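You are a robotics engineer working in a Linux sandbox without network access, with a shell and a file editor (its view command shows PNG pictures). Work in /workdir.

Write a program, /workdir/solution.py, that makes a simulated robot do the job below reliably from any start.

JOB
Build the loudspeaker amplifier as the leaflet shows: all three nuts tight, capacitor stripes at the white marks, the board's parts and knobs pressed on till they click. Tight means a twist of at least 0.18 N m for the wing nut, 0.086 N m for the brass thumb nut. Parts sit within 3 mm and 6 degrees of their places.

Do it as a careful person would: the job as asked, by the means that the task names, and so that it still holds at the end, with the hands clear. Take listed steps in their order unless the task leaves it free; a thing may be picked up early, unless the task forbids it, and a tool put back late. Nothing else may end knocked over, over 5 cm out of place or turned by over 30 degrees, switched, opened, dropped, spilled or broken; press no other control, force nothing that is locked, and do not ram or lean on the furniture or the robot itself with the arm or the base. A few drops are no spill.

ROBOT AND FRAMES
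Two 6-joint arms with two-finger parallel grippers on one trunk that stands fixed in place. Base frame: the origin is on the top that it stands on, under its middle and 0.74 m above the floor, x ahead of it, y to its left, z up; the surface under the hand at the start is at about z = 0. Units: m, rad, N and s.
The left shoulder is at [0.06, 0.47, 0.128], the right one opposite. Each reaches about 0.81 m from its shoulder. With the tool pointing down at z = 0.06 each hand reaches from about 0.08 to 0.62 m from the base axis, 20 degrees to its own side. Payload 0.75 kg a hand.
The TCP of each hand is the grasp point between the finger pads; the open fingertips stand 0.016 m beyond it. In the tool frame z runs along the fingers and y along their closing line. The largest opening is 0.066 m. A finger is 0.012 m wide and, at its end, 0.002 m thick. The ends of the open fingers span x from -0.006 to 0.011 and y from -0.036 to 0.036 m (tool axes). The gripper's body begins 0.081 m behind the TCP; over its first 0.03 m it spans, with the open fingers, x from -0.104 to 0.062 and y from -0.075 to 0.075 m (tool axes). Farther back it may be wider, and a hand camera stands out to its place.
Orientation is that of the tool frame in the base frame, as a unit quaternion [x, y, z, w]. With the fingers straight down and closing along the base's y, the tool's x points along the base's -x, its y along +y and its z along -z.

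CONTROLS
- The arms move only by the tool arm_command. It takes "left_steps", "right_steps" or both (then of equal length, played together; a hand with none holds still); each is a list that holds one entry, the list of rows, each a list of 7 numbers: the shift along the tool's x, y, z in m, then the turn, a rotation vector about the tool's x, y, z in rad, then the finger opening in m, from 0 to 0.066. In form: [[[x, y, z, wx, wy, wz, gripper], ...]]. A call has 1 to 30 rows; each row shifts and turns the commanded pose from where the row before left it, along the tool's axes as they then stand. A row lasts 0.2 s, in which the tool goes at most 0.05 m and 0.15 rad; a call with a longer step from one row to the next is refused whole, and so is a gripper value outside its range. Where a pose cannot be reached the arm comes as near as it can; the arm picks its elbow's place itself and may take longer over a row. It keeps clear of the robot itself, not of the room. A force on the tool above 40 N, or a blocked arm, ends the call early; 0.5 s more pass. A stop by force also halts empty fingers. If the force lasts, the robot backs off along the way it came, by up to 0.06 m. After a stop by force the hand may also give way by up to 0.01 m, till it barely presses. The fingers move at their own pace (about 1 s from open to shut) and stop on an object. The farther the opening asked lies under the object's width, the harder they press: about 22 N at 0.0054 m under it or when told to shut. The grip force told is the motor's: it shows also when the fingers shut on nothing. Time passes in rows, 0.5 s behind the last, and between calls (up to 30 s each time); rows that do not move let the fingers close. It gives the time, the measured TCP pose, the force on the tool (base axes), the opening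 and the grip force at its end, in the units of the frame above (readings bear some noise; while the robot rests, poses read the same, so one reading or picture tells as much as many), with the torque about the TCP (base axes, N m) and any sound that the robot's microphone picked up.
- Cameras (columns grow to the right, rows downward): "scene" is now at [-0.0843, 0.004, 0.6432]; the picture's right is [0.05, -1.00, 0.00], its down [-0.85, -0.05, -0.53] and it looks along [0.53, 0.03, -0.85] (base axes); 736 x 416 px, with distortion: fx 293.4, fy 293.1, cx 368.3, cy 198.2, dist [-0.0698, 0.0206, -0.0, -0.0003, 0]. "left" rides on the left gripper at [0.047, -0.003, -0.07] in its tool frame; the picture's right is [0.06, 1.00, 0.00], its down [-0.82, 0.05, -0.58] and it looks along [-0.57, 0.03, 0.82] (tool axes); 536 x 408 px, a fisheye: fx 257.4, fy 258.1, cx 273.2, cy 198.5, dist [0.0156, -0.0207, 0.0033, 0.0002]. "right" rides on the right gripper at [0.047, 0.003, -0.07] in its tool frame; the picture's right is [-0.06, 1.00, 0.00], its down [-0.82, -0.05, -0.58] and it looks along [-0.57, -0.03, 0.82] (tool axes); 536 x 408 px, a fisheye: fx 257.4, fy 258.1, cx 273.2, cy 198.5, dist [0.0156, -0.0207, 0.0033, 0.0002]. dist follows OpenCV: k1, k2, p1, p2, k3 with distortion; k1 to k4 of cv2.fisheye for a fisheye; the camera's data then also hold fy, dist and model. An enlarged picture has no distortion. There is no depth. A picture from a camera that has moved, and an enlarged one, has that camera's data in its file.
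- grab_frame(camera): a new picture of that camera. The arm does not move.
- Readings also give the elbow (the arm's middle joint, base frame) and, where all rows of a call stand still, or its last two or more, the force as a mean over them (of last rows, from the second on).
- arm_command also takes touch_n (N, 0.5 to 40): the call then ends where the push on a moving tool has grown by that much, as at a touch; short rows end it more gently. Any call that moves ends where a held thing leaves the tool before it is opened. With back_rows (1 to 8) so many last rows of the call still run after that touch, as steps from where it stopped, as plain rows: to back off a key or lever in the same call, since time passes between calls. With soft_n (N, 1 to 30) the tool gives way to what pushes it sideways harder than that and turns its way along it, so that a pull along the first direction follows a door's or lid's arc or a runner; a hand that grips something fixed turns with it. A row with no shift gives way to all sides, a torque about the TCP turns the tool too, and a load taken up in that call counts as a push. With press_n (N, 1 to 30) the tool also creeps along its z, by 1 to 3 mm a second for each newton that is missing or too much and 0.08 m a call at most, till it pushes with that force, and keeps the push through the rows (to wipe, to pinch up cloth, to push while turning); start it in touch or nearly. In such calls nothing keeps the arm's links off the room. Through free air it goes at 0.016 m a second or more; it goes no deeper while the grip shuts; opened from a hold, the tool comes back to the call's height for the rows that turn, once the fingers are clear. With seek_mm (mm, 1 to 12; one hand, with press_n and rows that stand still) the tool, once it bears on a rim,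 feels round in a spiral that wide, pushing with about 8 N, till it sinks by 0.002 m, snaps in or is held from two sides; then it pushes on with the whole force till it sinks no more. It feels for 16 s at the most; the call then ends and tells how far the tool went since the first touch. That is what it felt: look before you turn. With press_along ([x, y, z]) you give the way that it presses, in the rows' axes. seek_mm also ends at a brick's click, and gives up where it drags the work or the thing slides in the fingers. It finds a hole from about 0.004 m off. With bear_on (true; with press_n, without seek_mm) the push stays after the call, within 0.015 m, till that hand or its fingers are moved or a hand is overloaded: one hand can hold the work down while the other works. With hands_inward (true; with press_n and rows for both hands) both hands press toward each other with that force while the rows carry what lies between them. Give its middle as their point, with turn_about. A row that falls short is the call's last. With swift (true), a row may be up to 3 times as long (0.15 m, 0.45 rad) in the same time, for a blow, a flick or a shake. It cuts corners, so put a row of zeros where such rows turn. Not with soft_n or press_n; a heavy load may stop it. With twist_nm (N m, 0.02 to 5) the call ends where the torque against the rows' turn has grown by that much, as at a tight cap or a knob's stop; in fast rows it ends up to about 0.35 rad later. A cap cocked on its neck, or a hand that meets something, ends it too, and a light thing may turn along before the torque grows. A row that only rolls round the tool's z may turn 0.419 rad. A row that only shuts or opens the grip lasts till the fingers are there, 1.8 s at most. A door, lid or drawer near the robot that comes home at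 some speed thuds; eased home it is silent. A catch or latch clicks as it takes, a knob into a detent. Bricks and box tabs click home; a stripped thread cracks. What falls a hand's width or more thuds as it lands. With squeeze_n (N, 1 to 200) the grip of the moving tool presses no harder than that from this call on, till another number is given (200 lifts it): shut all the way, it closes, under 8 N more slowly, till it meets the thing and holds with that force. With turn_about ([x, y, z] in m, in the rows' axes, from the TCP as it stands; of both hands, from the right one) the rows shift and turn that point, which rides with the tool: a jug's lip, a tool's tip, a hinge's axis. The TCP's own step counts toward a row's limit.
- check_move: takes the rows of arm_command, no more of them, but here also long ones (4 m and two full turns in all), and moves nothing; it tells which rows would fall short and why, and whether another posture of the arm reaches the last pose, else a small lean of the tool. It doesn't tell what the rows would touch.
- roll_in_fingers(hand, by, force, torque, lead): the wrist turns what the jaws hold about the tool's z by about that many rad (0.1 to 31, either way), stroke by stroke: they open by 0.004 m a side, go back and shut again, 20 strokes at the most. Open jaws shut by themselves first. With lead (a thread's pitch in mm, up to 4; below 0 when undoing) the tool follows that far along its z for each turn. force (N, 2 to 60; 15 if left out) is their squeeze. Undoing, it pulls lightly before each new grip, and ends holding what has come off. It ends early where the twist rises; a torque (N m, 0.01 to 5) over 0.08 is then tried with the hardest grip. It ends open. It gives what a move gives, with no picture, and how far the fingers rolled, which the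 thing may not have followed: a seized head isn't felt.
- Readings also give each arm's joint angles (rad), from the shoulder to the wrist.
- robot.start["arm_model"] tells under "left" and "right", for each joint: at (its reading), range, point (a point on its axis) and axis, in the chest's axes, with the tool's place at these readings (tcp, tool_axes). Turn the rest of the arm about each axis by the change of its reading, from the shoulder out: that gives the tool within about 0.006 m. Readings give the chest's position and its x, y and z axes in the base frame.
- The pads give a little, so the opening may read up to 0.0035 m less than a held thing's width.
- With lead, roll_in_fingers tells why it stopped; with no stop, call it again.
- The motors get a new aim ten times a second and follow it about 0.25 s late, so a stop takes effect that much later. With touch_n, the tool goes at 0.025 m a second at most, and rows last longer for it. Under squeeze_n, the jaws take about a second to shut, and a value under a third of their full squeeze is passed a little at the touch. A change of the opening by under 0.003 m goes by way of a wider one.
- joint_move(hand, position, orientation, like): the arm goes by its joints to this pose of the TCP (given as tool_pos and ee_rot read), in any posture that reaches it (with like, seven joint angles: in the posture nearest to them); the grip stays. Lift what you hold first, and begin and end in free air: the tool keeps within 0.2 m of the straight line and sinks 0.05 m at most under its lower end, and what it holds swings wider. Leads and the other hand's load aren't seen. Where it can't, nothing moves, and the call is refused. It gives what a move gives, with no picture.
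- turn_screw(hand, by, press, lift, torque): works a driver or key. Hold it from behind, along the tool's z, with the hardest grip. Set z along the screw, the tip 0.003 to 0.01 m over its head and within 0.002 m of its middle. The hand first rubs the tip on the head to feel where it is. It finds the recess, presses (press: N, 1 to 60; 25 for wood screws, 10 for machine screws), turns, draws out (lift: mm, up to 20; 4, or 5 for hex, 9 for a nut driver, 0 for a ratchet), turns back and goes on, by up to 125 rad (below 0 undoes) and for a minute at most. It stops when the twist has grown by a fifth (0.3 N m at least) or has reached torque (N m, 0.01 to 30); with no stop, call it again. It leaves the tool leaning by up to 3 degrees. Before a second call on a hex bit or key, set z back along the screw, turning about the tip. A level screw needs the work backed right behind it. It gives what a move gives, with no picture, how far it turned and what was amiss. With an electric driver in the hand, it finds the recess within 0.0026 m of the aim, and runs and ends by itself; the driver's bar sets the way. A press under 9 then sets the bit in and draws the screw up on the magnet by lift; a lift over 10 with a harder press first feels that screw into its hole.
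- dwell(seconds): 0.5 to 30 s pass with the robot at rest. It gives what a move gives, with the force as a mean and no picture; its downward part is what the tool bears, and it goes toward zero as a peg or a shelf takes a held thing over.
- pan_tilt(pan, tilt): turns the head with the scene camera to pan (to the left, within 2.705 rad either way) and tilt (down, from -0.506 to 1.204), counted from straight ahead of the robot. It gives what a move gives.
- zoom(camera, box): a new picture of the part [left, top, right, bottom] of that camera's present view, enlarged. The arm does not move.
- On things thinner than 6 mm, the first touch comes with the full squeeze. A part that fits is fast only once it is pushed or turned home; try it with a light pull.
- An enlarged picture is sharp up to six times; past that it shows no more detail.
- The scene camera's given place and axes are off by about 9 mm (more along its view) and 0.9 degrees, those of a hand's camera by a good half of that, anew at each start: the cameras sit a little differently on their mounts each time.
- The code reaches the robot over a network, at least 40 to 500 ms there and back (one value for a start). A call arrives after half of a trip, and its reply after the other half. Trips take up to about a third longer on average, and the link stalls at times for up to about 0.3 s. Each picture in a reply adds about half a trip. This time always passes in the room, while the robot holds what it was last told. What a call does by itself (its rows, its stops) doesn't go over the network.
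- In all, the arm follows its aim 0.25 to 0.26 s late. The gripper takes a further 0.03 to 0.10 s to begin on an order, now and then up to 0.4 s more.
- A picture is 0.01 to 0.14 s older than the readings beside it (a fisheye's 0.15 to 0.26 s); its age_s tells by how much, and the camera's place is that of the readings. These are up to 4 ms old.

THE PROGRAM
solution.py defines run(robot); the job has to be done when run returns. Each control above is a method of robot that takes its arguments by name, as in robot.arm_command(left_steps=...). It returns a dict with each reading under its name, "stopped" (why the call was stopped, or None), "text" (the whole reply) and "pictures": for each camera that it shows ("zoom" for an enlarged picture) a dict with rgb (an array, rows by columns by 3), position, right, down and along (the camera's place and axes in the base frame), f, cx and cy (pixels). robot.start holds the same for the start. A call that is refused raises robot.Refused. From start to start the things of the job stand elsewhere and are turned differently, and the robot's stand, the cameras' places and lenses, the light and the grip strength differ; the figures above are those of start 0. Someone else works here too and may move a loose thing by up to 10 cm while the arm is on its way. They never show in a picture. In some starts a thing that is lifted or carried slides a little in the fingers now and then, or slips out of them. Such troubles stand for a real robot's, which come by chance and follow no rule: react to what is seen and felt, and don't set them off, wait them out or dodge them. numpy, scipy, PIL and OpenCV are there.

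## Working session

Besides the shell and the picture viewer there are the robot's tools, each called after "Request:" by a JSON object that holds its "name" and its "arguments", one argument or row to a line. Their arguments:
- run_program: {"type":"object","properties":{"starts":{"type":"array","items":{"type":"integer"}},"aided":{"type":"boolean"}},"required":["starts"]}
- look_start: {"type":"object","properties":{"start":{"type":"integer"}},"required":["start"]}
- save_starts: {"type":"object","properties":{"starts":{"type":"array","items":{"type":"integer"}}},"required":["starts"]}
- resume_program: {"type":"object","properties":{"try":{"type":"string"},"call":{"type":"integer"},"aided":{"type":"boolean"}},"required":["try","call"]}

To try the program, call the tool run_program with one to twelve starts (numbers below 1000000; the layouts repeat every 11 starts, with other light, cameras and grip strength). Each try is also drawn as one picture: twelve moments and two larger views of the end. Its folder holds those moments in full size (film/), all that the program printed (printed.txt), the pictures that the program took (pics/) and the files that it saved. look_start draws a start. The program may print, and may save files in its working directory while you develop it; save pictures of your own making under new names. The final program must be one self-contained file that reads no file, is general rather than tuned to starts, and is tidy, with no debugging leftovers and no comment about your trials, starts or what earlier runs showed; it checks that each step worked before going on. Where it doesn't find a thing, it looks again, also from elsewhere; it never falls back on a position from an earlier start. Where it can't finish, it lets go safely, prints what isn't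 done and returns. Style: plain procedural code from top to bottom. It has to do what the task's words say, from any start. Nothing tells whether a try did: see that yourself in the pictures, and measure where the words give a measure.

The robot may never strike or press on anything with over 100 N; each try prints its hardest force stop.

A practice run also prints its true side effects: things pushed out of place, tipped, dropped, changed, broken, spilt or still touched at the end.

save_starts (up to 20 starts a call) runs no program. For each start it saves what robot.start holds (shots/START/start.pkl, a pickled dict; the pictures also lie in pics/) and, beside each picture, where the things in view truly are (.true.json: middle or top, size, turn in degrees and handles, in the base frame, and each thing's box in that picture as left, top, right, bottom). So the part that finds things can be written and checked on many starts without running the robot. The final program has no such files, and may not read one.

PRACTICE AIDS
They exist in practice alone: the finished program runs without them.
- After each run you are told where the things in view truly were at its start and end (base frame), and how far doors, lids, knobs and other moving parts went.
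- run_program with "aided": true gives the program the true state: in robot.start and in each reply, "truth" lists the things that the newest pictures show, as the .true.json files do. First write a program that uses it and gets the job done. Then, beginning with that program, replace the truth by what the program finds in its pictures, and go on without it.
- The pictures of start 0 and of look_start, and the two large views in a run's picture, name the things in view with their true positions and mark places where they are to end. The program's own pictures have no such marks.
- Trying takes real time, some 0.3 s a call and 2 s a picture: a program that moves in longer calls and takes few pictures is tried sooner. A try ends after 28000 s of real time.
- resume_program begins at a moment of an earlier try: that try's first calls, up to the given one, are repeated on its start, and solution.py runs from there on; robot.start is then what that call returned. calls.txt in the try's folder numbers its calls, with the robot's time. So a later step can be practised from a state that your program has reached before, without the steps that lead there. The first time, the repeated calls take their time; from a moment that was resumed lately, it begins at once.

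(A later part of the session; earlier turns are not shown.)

View /workdir/pics/a.png

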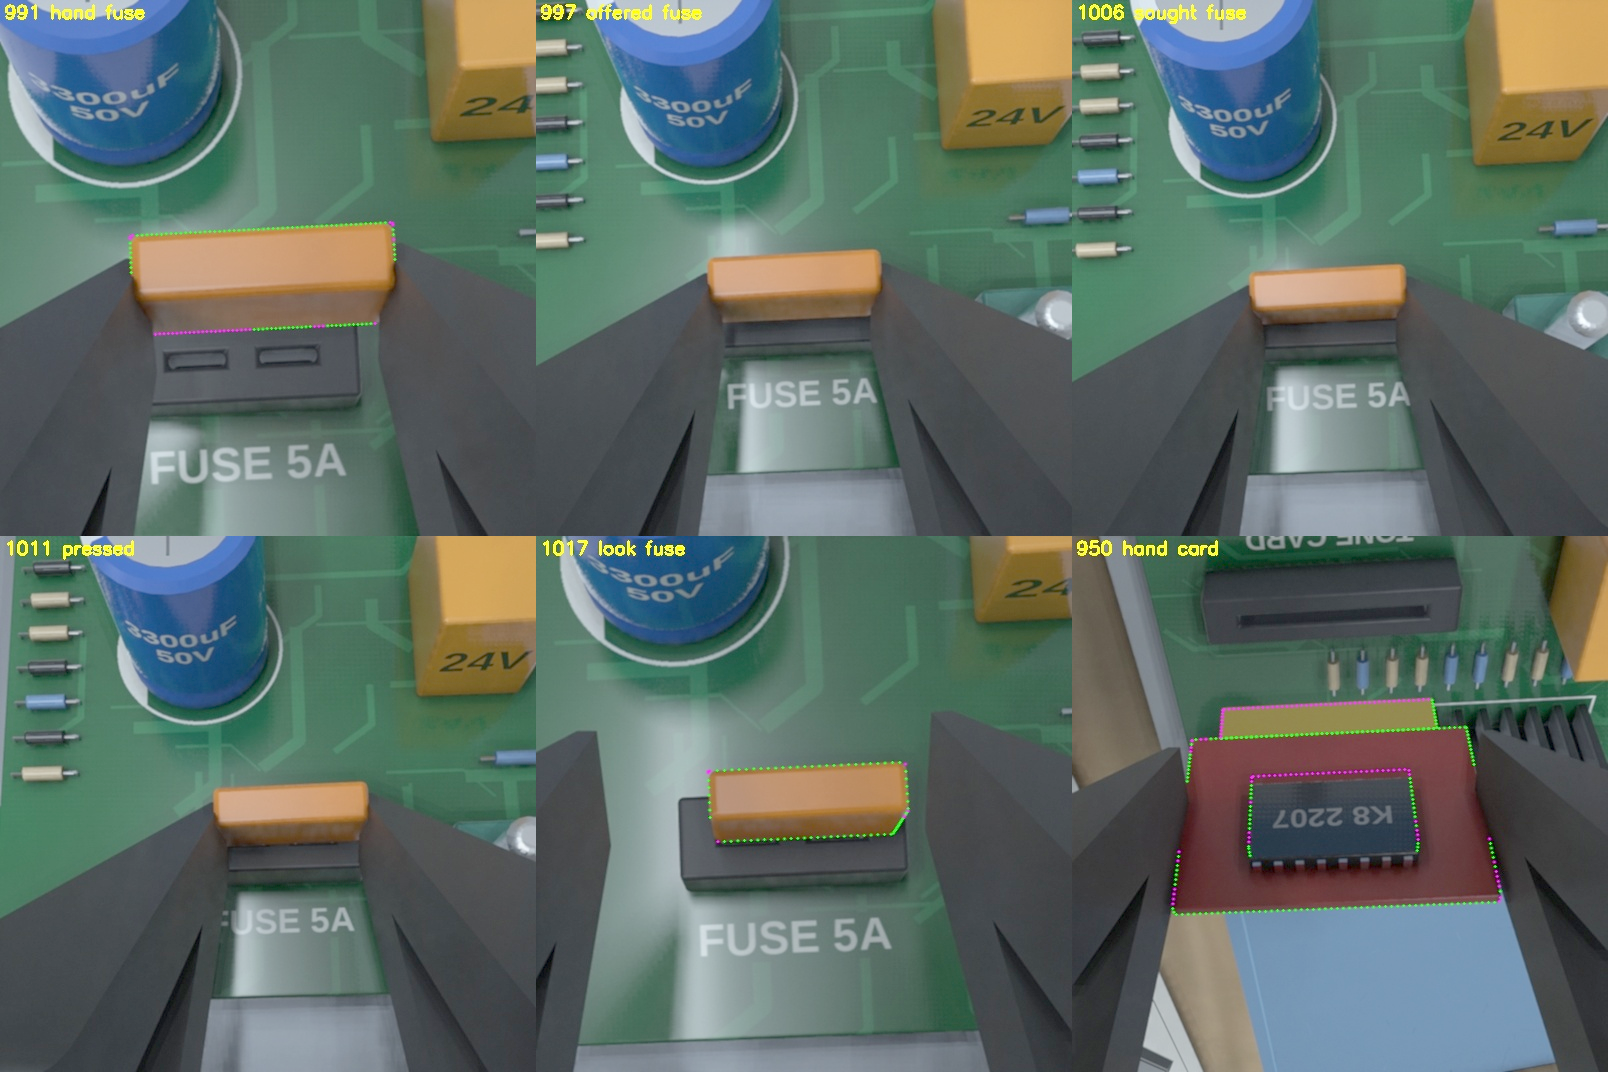

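```bash
cd /workdir && ls && wc -l src/*.py dev/*.py
```

```text
__pycache__
dev
mk.sh
pics
runs
shots
show_truth.py
solution.py
src
start0
    79 src/a_geometry.py
    82 src/b_shapes.py
   122 src/c_parts.py
   241 src/d_vision.py
   269 src/e_survey.py
   197 src/f_arms.py
   143 src/g_clearance.py
   280 src/h_sight.py
   205 src/i_plan.py
   385 src/j_skills.py
   109 src/k_job.py
    13 dev/a10.py
     7 dev/a2.py
    14 dev/a3.py
    16 dev/a4.py
    16 dev/a5.py
    26 dev/a6.py
    22 dev/a7.py
    13 dev/a8.py
     9 dev/a9.py
    77 dev/base.py
    40 dev/boardpnp.py
    44 dev/c1.py
    53 dev/dbg.py
    24 dev/e2.py
    27 dev/e3.py
    17 dev/e4.py
    10 dev/e5.py
    26 dev/e6.py
    22 dev/e7.py
    10 dev/f1.py
    21 dev/f2.py
    14 dev/f3.py
    28 dev/fake.py
    12 dev/fv.py
    12 dev/g1.py
     6 dev/g2.py
    28 dev/k1.py
    39 dev/k2.py
    17 dev/k3.py
    77 dev/lab.py
    17 dev/lag.py
    23 dev/load.py
    19 dev/m1.py
    35 dev/m2.py
    31 dev/m3.py
     4 dev/m4.py
    22 dev/m5.py
    33 dev/m6.py
    49 dev/m7.py
    22 dev/m8.py
    10 dev/mont.py
     7 dev/pk.py
     9 dev/r1.py
    22 dev/r2.py
    27 dev/r3.py
    21 dev/r4.py
    19 dev/r5.py
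     3 dev/r6.py
    28 dev/r7.py
     9 dev/s1.py
     5 dev/s1b.py
     5 dev/s2.py
    11 dev/s3.py
    15 dev/s4.py
     9 dev/s5.py
    21 dev/s6.py
    17 dev/s7.py
     8 dev/s8.py
    11 dev/t1.py
    15 dev/t2.py
    11 dev/t3.py
    11 dev/t4.py
    11 dev/tab.py
    15 dev/u1.py
    19 dev/u2.py
    12 dev/u3.py
    19 dev/u4.py
     9 dev/u5.py
    12 dev/xp.py
  3498 total
```

```bash
cd /workdir && cat src/a_geometry.py src/b_shapes.py src/c_parts.py
```

```text
"""Builds the loudspeaker amplifier from the loose parts on the bench.

Poses are 4x4 matrices in the base frame, in metres. Part drawings are in millimetres.
"""
import cv2
import numpy as np
from numpy.linalg import inv, norm
from scipy.optimize import least_squares
from scipy.spatial.transform import Rotation

MM = 0.001
UP = np.array([0.0, 0.0, 1.0])


# ---------------------------------------------------------------- geometry

def rotation(vector):
    return cv2.Rodrigues(np.asarray(vector, float))[0]


def rotation_vector(pose):
    return cv2.Rodrigues(np.ascontiguousarray(pose[:3, :3]))[0].ravel()


def frame(turn=None, place=(0, 0, 0)):
    pose = np.eye(4)
    if turn is not None:
        pose[:3, :3] = turn[:3, :3]
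    pose[:3, 3] = place
    return pose


def shift(x=0.0, y=0.0, z=0.0):
    return frame(None, (x, y, z))


def about_x(angle):
    c, s = np.cos(angle), np.sin(angle)
    return np.array([[1, 0, 0, 0], [0, c, -s, 0], [0, s, c, 0], [0, 0, 0, 1.0]])


def about_y(angle):
    c, s = np.cos(angle), np.sin(angle)
    return np.array([[c, 0, s, 0], [0, 1, 0, 0], [-s, 0, c, 0], [0, 0, 0, 1.0]])


def about_z(angle):
    c, s = np.cos(angle), np.sin(angle)
    return np.array([[c, -s, 0, 0], [s, c, 0, 0], [0, 0, 1, 0], [0, 0, 0, 1.0]])


def moved(pose, points):
    return np.asarray(points, float) @ pose[:3, :3].T + pose[:3, 3]


def nudged(pose, twist):
    """The pose shifted by twist[:3] and turned about its own origin by twist[3:] (base axes)."""
    return frame(rotation(twist[3:]) @ pose[:3, :3], pose[:3, 3] + twist[:3])


def twist_between(start, end):
    return np.r_[end[:3, 3] - start[:3, 3], rotation_vector(end[:3, :3] @ start[:3, :3].T)]


def unit(vectors):
    return vectors / (norm(vectors, axis=-1, keepdims=True) + 1e-12)


def heading(pose):
    return np.arctan2(pose[1, 0], pose[0, 0])


def angle_between(a, b):
    return np.arccos(np.clip(unit(a) @ unit(b), -1, 1))


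def wrapped(angle):
    return (angle + np.pi) % (2 * np.pi) - np.pi


# ---------------------------------------------------------------- drawings of the things

# Hue (degrees), saturation and brightness ranges of each paint in a white-balanced picture.
PAINTS = {
    'any': (0, 360, 0.0, 1.0, 0.0, 2.0),
    'side': (0, 360, 0.0, 1.0, 0.0, 2.0),
    'black': (0, 360, 0.0, 0.6, 0.0, 0.27),
    'white': (0, 360, 0.0, 0.25, 0.42, 2.0),
    'grey': (0, 360, 0.0, 0.2, 0.33, 2.0),
    'metal': (0, 360, 0.0, 0.26, 0.22, 2.0),
    'shade': (0, 360, 0.0, 1.0, 0.0, 0.5),
    'red': (354, 373, 0.6, 1.0, 0.2, 2.0),
    'orange': (21, 33, 0.68, 1.0, 0.3, 2.0),
    'copper': (16, 26, 0.6, 1.0, 0.2, 2.0),
    'brass': (34, 48, 0.62, 1.0, 0.2, 2.0),
    'yellow': (47, 64, 0.55, 1.0, 0.25, 2.0),
    'green': (118, 150, 0.3, 1.0, 0.12, 2.0),
    'teal': (152, 185, 0.3, 1.0, 0.12, 2.0),
    'blue': (218, 260, 0.25, 1.0, 0.15, 2.0),
    'mat': (200, 213, 0.3, 0.55, 0.15, 2.0),
    'wood': (27, 40, 0.28, 0.52, 0.2, 2.0),
}
PAINT = {name: index for index, name in enumerate(PAINTS)}
PAINT_RANGES = np.array(list(PAINTS.values()), np.float32)
BLOCK_FACES = ((0, 3, 1), (4, 5, 7), (0, 1, 4), (1, 2, 5), (2, 3, 6), (3, 0, 7))
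BLOCK_EDGES = ((4, 5), (5, 6), (6, 7), (7, 4), (0, 1), (1, 2), (2, 3), (3, 0), (0, 4), (1, 5), (2, 6), (3, 7))


def block(paint, bottom, top, radius=0.0):
    """A convex solid between two quadrilaterals; with a radius, the upright cylinder inside it."""
    return PAINT[paint], np.array([*bottom, *top], float) * MM, radius * MM


def box(paint, x, y, length, width, low, high, radius=0.0):
    corners = [(x + a * length / 2, y + b * width / 2) for a, b in ((-1, -1), (1, -1), (1, 1), (-1, 1))]
    return block(paint, [(*c, low) for c in corners], [(*c, high) for c in corners], radius)


def rod(paint, x, y, diameter, low, high):
    return box(paint, x, y, diameter, diameter, low, high, diameter / 2)


def edge_points(corners, radius, pitch):
    """Points along a solid's edges: place, direction, rank along the edge, side (for a cylinder's flanks)."""
    flat = norm(corners[4] - corners[0]) < 0.25 * MM
    lines = [(corners[a], corners[b], 0) for a, b in BLOCK_EDGES[:4 if flat else 12]]
    runs = []
    if radius:
        low, high = corners[:4].mean(0), corners[4:].mean(0)
        lines = [] if flat else [(low, high, -1), (low, high, 1)]
        count = max(12, int(2 * np.pi * radius / pitch + 0.37))
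        angle = np.arange(count) * 2 * np.pi / count
        out = np.c_[np.cos(angle), np.sin(angle), 0 * angle]
        for middle in [high] if flat else [high, low]:
            runs.append(np.c_[middle + radius * out, np.cross(UP, out), np.arange(count), 0 * angle])
    for start, end, side in lines:
        count = int(norm(end - start) / pitch + 0.37)
        rank = np.arange(count)
        runs.append(np.c_[start + np.outer((rank + 0.5) / max(count, 1), end - start),
                          np.tile(unit(end - start), (count, 1)), rank - count // 2, np.full(count, side)])
    return np.vstack(runs)


def shape_of(solids, pitch=0.5, edges_above=-999.0):
    """Packs solids into arrays for ray casting and, given a pitch, for drawing their edges (above a height)."""
    corners = np.array([solid[1] for solid in solids])
    middle = corners.mean(1)
    faces = corners[:, np.array(BLOCK_FACES)]
    normal = unit(np.cross(faces[:, :, 1] - faces[:, :, 0], faces[:, :, 2] - faces[:, :, 0]))
    normal *= np.sign(((faces[:, :, 0] - middle[:, None]) * normal).sum(2))[..., None]
    low, high = corners.min((0, 1)), corners.max((0, 1))
    shape = dict(paint=np.array([solid[0] for solid in solids]), radius=np.array([solid[2] for solid in solids]),
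                 middle=middle, extent=norm(corners - middle[:, None], axis=2).max(1), normal=normal,
                 offset=(faces[:, :, 0] * normal).sum(2), corners=corners, low=low, high=high, centre=(low + high) / 2, size=norm(high - low) / 2)
    if pitch:
        runs = [edge_points(solid[1], solid[2], pitch * MM) for solid in solids]
        runs = [run[run[:, 2] > edges_above * MM] for run in runs]
        points = np.vstack(runs)
        shape.update(point=points[:, :3], direction=points[:, 3:6], rank=points[:, 6].astype(int), side=points[:, 7],
                     pitch=pitch * MM, owner=np.repeat(np.arange(len(solids)), [len(run) for run in runs]))
    return shape

def polar(radius, degrees, z):
    return radius * np.cos(np.radians(degrees)), radius * np.sin(np.radians(degrees)), z


def rounded(paint, diameter, low, high, bevel):
    return [rod(paint, 0, 0, diameter, low + bevel, high - bevel), rod(paint, 0, 0, diameter - 2 * bevel, low, high)]


def ringed_hole(x, y, ring, hole):
    return [rod('grey', x, y, ring, 0, 0.04), rod('shade', x, y, hole, 0, 0.06)]


def capacitor_solids():
    solids = rounded('blue', 22, 0, 30, 1) + [rod('grey', 0, 0, 16.3, 30, 30.05)]
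    for a, b in ((155, 180), (180, 205)):
        solids.append(block('white', [polar(8.2, a, 3.5), polar(11.25, a, 3.5), polar(11.25, b, 3.5), polar(8.2, b, 3.5)],
                            [polar(8.2, a, 30.3), polar(11.25, a, 29.7), polar(11.25, b, 29.7), polar(8.2, b, 30.3)]))
    return solids + [rod('metal', x, y, 1.5, -5.7, 0) for x, y in CAPACITOR_PINS]


def wing_nut_solids():
    solids = [rod('side', 0, 0, 13, 0, 7.9), rod('grey', 0, 0, 12.6, 7.9, 8), rod('shade', 0, 0, 6.6, 8, 8.05)]
    for sign in (-1, 1):
        for corners in (((5.3, 2), (11.3, 4), (16, 13), (5.3, 8)), ((5.3, 8), (16, 13), (13, 17), (8.8, 15.2))):
            solids.append(block('side', *([(sign * x, y, z) for x, z in corners] for y in (-1.4, 1.4))))
    return solids


def board_solids():
    solids = [box('green', 0, 0, 150, 110, -2, 0), box('orange', -2, 2, 15.5, 21.7, 0, 20),
              box('black', *CARD_SEAT[:2], 41.5, 8.8, 0, 8.7), box('black', *FUSE_SEAT[:2], 23.6, 8.8, 0, 8.7)]
    for x, y in STUDS:
        solids += ringed_hole(x, y, 10, 4.8)
    for sign in (-1, 1):
        solids += ringed_hole(SINK_SEAT[0] + sign * 12.7, SINK_SEAT[1], 5.3, 3.1)
    for x, y, _ in CAPACITOR_SEATS:
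        solids += [rod('white', x, y, 26.8, 0, 0.01), rod('green', x, y, 25.1, 0, 0.02),
                   box('white', x - 10.4, y, 4.2, 14, 0, 0.03)]
        for dx, dy in CAPACITOR_PINS:
            solids += ringed_hole(x + dx, y + dy, 4.5, 2.3)
    for x, y, _ in KNOB_SEATS:
        solids += [box('teal', x, y, 12.7, 11.6, 0, 8), rod('metal', x, y, 5.8, 8, 18)]
    return solids


def chassis_solids():
    solids = [box('side', 0, 0, 270, 135.8, PLATE - 2, PLATE - 0.05), box('grey', 0, 0, 270, 135.8, PLATE - 0.05, PLATE),
              rod('metal', *BOLT, 5.4, PLATE, 54.5)]
    solids += [box('black', 0, sign * 69, 270, 2.2, 2, 15.5) for sign in (-1, 1)]
    return solids + [rod('metal', BOARD_MIDDLE + x, y, 3.6, PLATE, 30.2 if x * y > 0 else 27) for x, y in STUDS]


def tray_solids(length, width, height):
    return [box('side', 0, 0, length, width, 0, height - 0.05), box('wood', 0, 0, length, width, height - 0.05, height)]


def finger_solids(opening):
    solids = []
    for sign in (-1, 1):
        tip, root, wide, base = ([(x, sign * (opening / MM / 2 + y), z) for x, y in ((x0, y0), (x1, y0), (x1, y1), (x0, y1))]
                                 for x0, x1, y0, y1, z in ((-1.9, 8.05, -0.07, 1.36, 16), (-18.7, 17, 4.6, 22, -30),
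                                                           (-18.7, 17, 4.6, 60, -30), (-33, 19, 8.6, 60, -70)))
        solids += [block('black', root, tip), block('black', base, wide)]
    return solids


# Places on the chassis and on the board; a seat is where the underside of a part's body ends up.
PLATE = 8.0
BOLT = (-90, 0)
BOARD_MIDDLE = 50
STUDS = ((-66, -46), (66, 46), (-66, 46), (66, -46))
CAPACITOR_PINS = ((5, 0), (-5, 3.3), (-5, -3.3))
CAPACITOR_SEATS = ((-44, 30, 0), (-44, 1, 0))
FUSE_SEAT, CARD_SEAT, SINK_SEAT = (-32, -34, 9), (44, 6, 9), (12, 42, 0)
KNOB_SEATS = ((-1, -38, 10), (24, -38, 10), (49, -38, 10))
TRAY_HOLES = {'capacitor': ((90, 52), (90, 0)), 'sink': ((90, -52),), 'card': ((45, 39),), 'fuse': ((45, -39),)}

SOLIDS = {
    'mat': [box('mat', 0, 0, 315, 725.5, -0.1, 0)],
    'chassis': chassis_solids(),
    'small tray': tray_solids(226, 164, 14) + [rod('shade', 90, y, 15.6, 14, 14.05) for y in (0, 52)]
    + [box('shade', 90, -52, 4, 29.2, 14, 14.05), box('shade', 45, -39, 2.3, 16.4, 14, 14.05)]
    + [rod('wood', -90, y, 3, 14, 19) for y in (-58.5, -19.5, 19.5, 58.5)],
    'large tray': tray_solids(270, 180, 8) + [box('wood', -72, y, 90, 8, 8, 18) for y in (-46, 46)]
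    + [rod('wood', 98, y, size, 8, top) for y in (-48, 48) for size, top in ((26, 20), (5, 28))],
    'board': board_solids(),
    'pad': [rod('black', 0, 0, 56, 0.5, 2.7), rod('side', 0, 0, 8, 2.7, 2.75)],
    'disc': [rod('side', 0, 0, 44, 0, 2.9), rod('grey', 0, 0, 43.6, 2.9, 3), rod('side', 0, 0, 8, 3, 3.05)],
    'transformer': [rod('copper', 0, 0, size, 21, top) for size, top in ((58.3, 21.6), (57.8, 24.5), (56.6, 27), (55, 28.8), (53, 29.8))]
    + [rod('side', 0, 0, size, low, 9.6) for size, low in ((57.8, 5.5), (56.6, 3), (53, 0))]
    + [rod('yellow', 0, 0, 58.5, 9.6, 21.5), rod('black', 0, 0, 27.2, 29.8, 29.9), rod('shade', 0, 0, 7.4, 29.9, 30)],
    'wing nut': wing_nut_solids(),
    'spacer': rounded('white', 12, 0, 12, 0.6) + [rod('side', 0, 0, 5, z, z + dz) for z, dz in ((12, 0.05), (0, -0.05))],
    'thumb nut': rounded('brass', 16, 4, 13, 0.4) + [rod('brass', 0, 0, 10, 0, 4)]
    + [rod('shade', 0, 0, 5.6, z, z + dz) for z, dz in ((13, 0.05), (0, -0.05))],
    'capacitor': capacitor_solids(),
    'fuse': [box('orange', 0, 0, 18.8, 4.7, 0, 12)] + [box('metal', x, 0, 5, 0.8, -6, 0) for x in (-4.75, 4.75)],
    'card': [box('red', 0, 0, 38, 1.5, 0, 28), box('shade', 0, 0, 20.2, 5.6, 9.5, 21.2), box('brass', 0, 0, 30, 1.5, -6, 0)],
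    'sink': [box('black', 0, 0, 36, 4, 0, 30)] + [box('black', x, 0, 1.4, 14, 0, 30) for x in np.linspace(-17.3, 17.3, 8)]
    + [rod('metal', x, 0, 2.4, -5.5, 0) for x in (-12.7, 12.7)],
}
SOLIDS.update({f'{paint} knob': [rod(paint, 0, 0, 17.7, 0, 15.25), rod(paint, 0, 0, 16.2, 15.25, 16),
                                 rod('grey', 0, 0, 11.9, 16, 16.05), rod('shade', 0, 0, 6.6, 0, -0.05)]
               for paint in ('red', 'black')})
SOLIDS['stocked tray'] = SOLIDS['large tray'] + [rod('black', 98, 48, 56, 20, 23), rod('grey', 98, -48, 44, 20, 23)]
ROOM_BY_THE_MAT = [box('side', 0, 620, 1600, 200, 0, 900), box('side', -70, -428, 26, 26, 0, 8), box('side', -70, -589, 142, 300, 0, 11),
                   box('side', -70, -593, 130, 300, 0, 39), box('side', -70, -615, 125, 260, 0, 80)]
ROBOT_STAND = [rod('side', 0, 0, 104, 0, 25), rod('side', 0, 0, 72, 0, 700)] + [rod('side', 50, y, 240, 0, 80) for y in (-470, 470)]
FIXTURES = ('mat', 'chassis', 'small tray', 'large tray')
SHAPES = {kind: shape_of(solids, 1.5 if kind in FIXTURES + ('stocked tray',) else 0.7 if kind == 'board' else 0.35)
          for kind, solids in SOLIDS.items()}

# The loose things in the order of search: how many, the paint that gives them away, and in how many
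# ways they fit their seat (0: turned any way).
PARTS = {
    'board': (1, 'green', 1), 'transformer': (1, 'copper', 0), 'capacitor': (2, 'blue', 1), 'card': (1, 'red', 2),
    'fuse': (1, 'orange', 2), 'thumb nut': (2, 'brass', 0), 'red knob': (1, 'red', 0), 'pad': (1, 'black', 0),
    'sink': (1, 'black', 2), 'black knob': (2, 'black', 0), 'disc': (1, 'grey', 0), 'spacer': (4, 'white', 0),
    'wing nut': (1, 'grey', 2),
}
```

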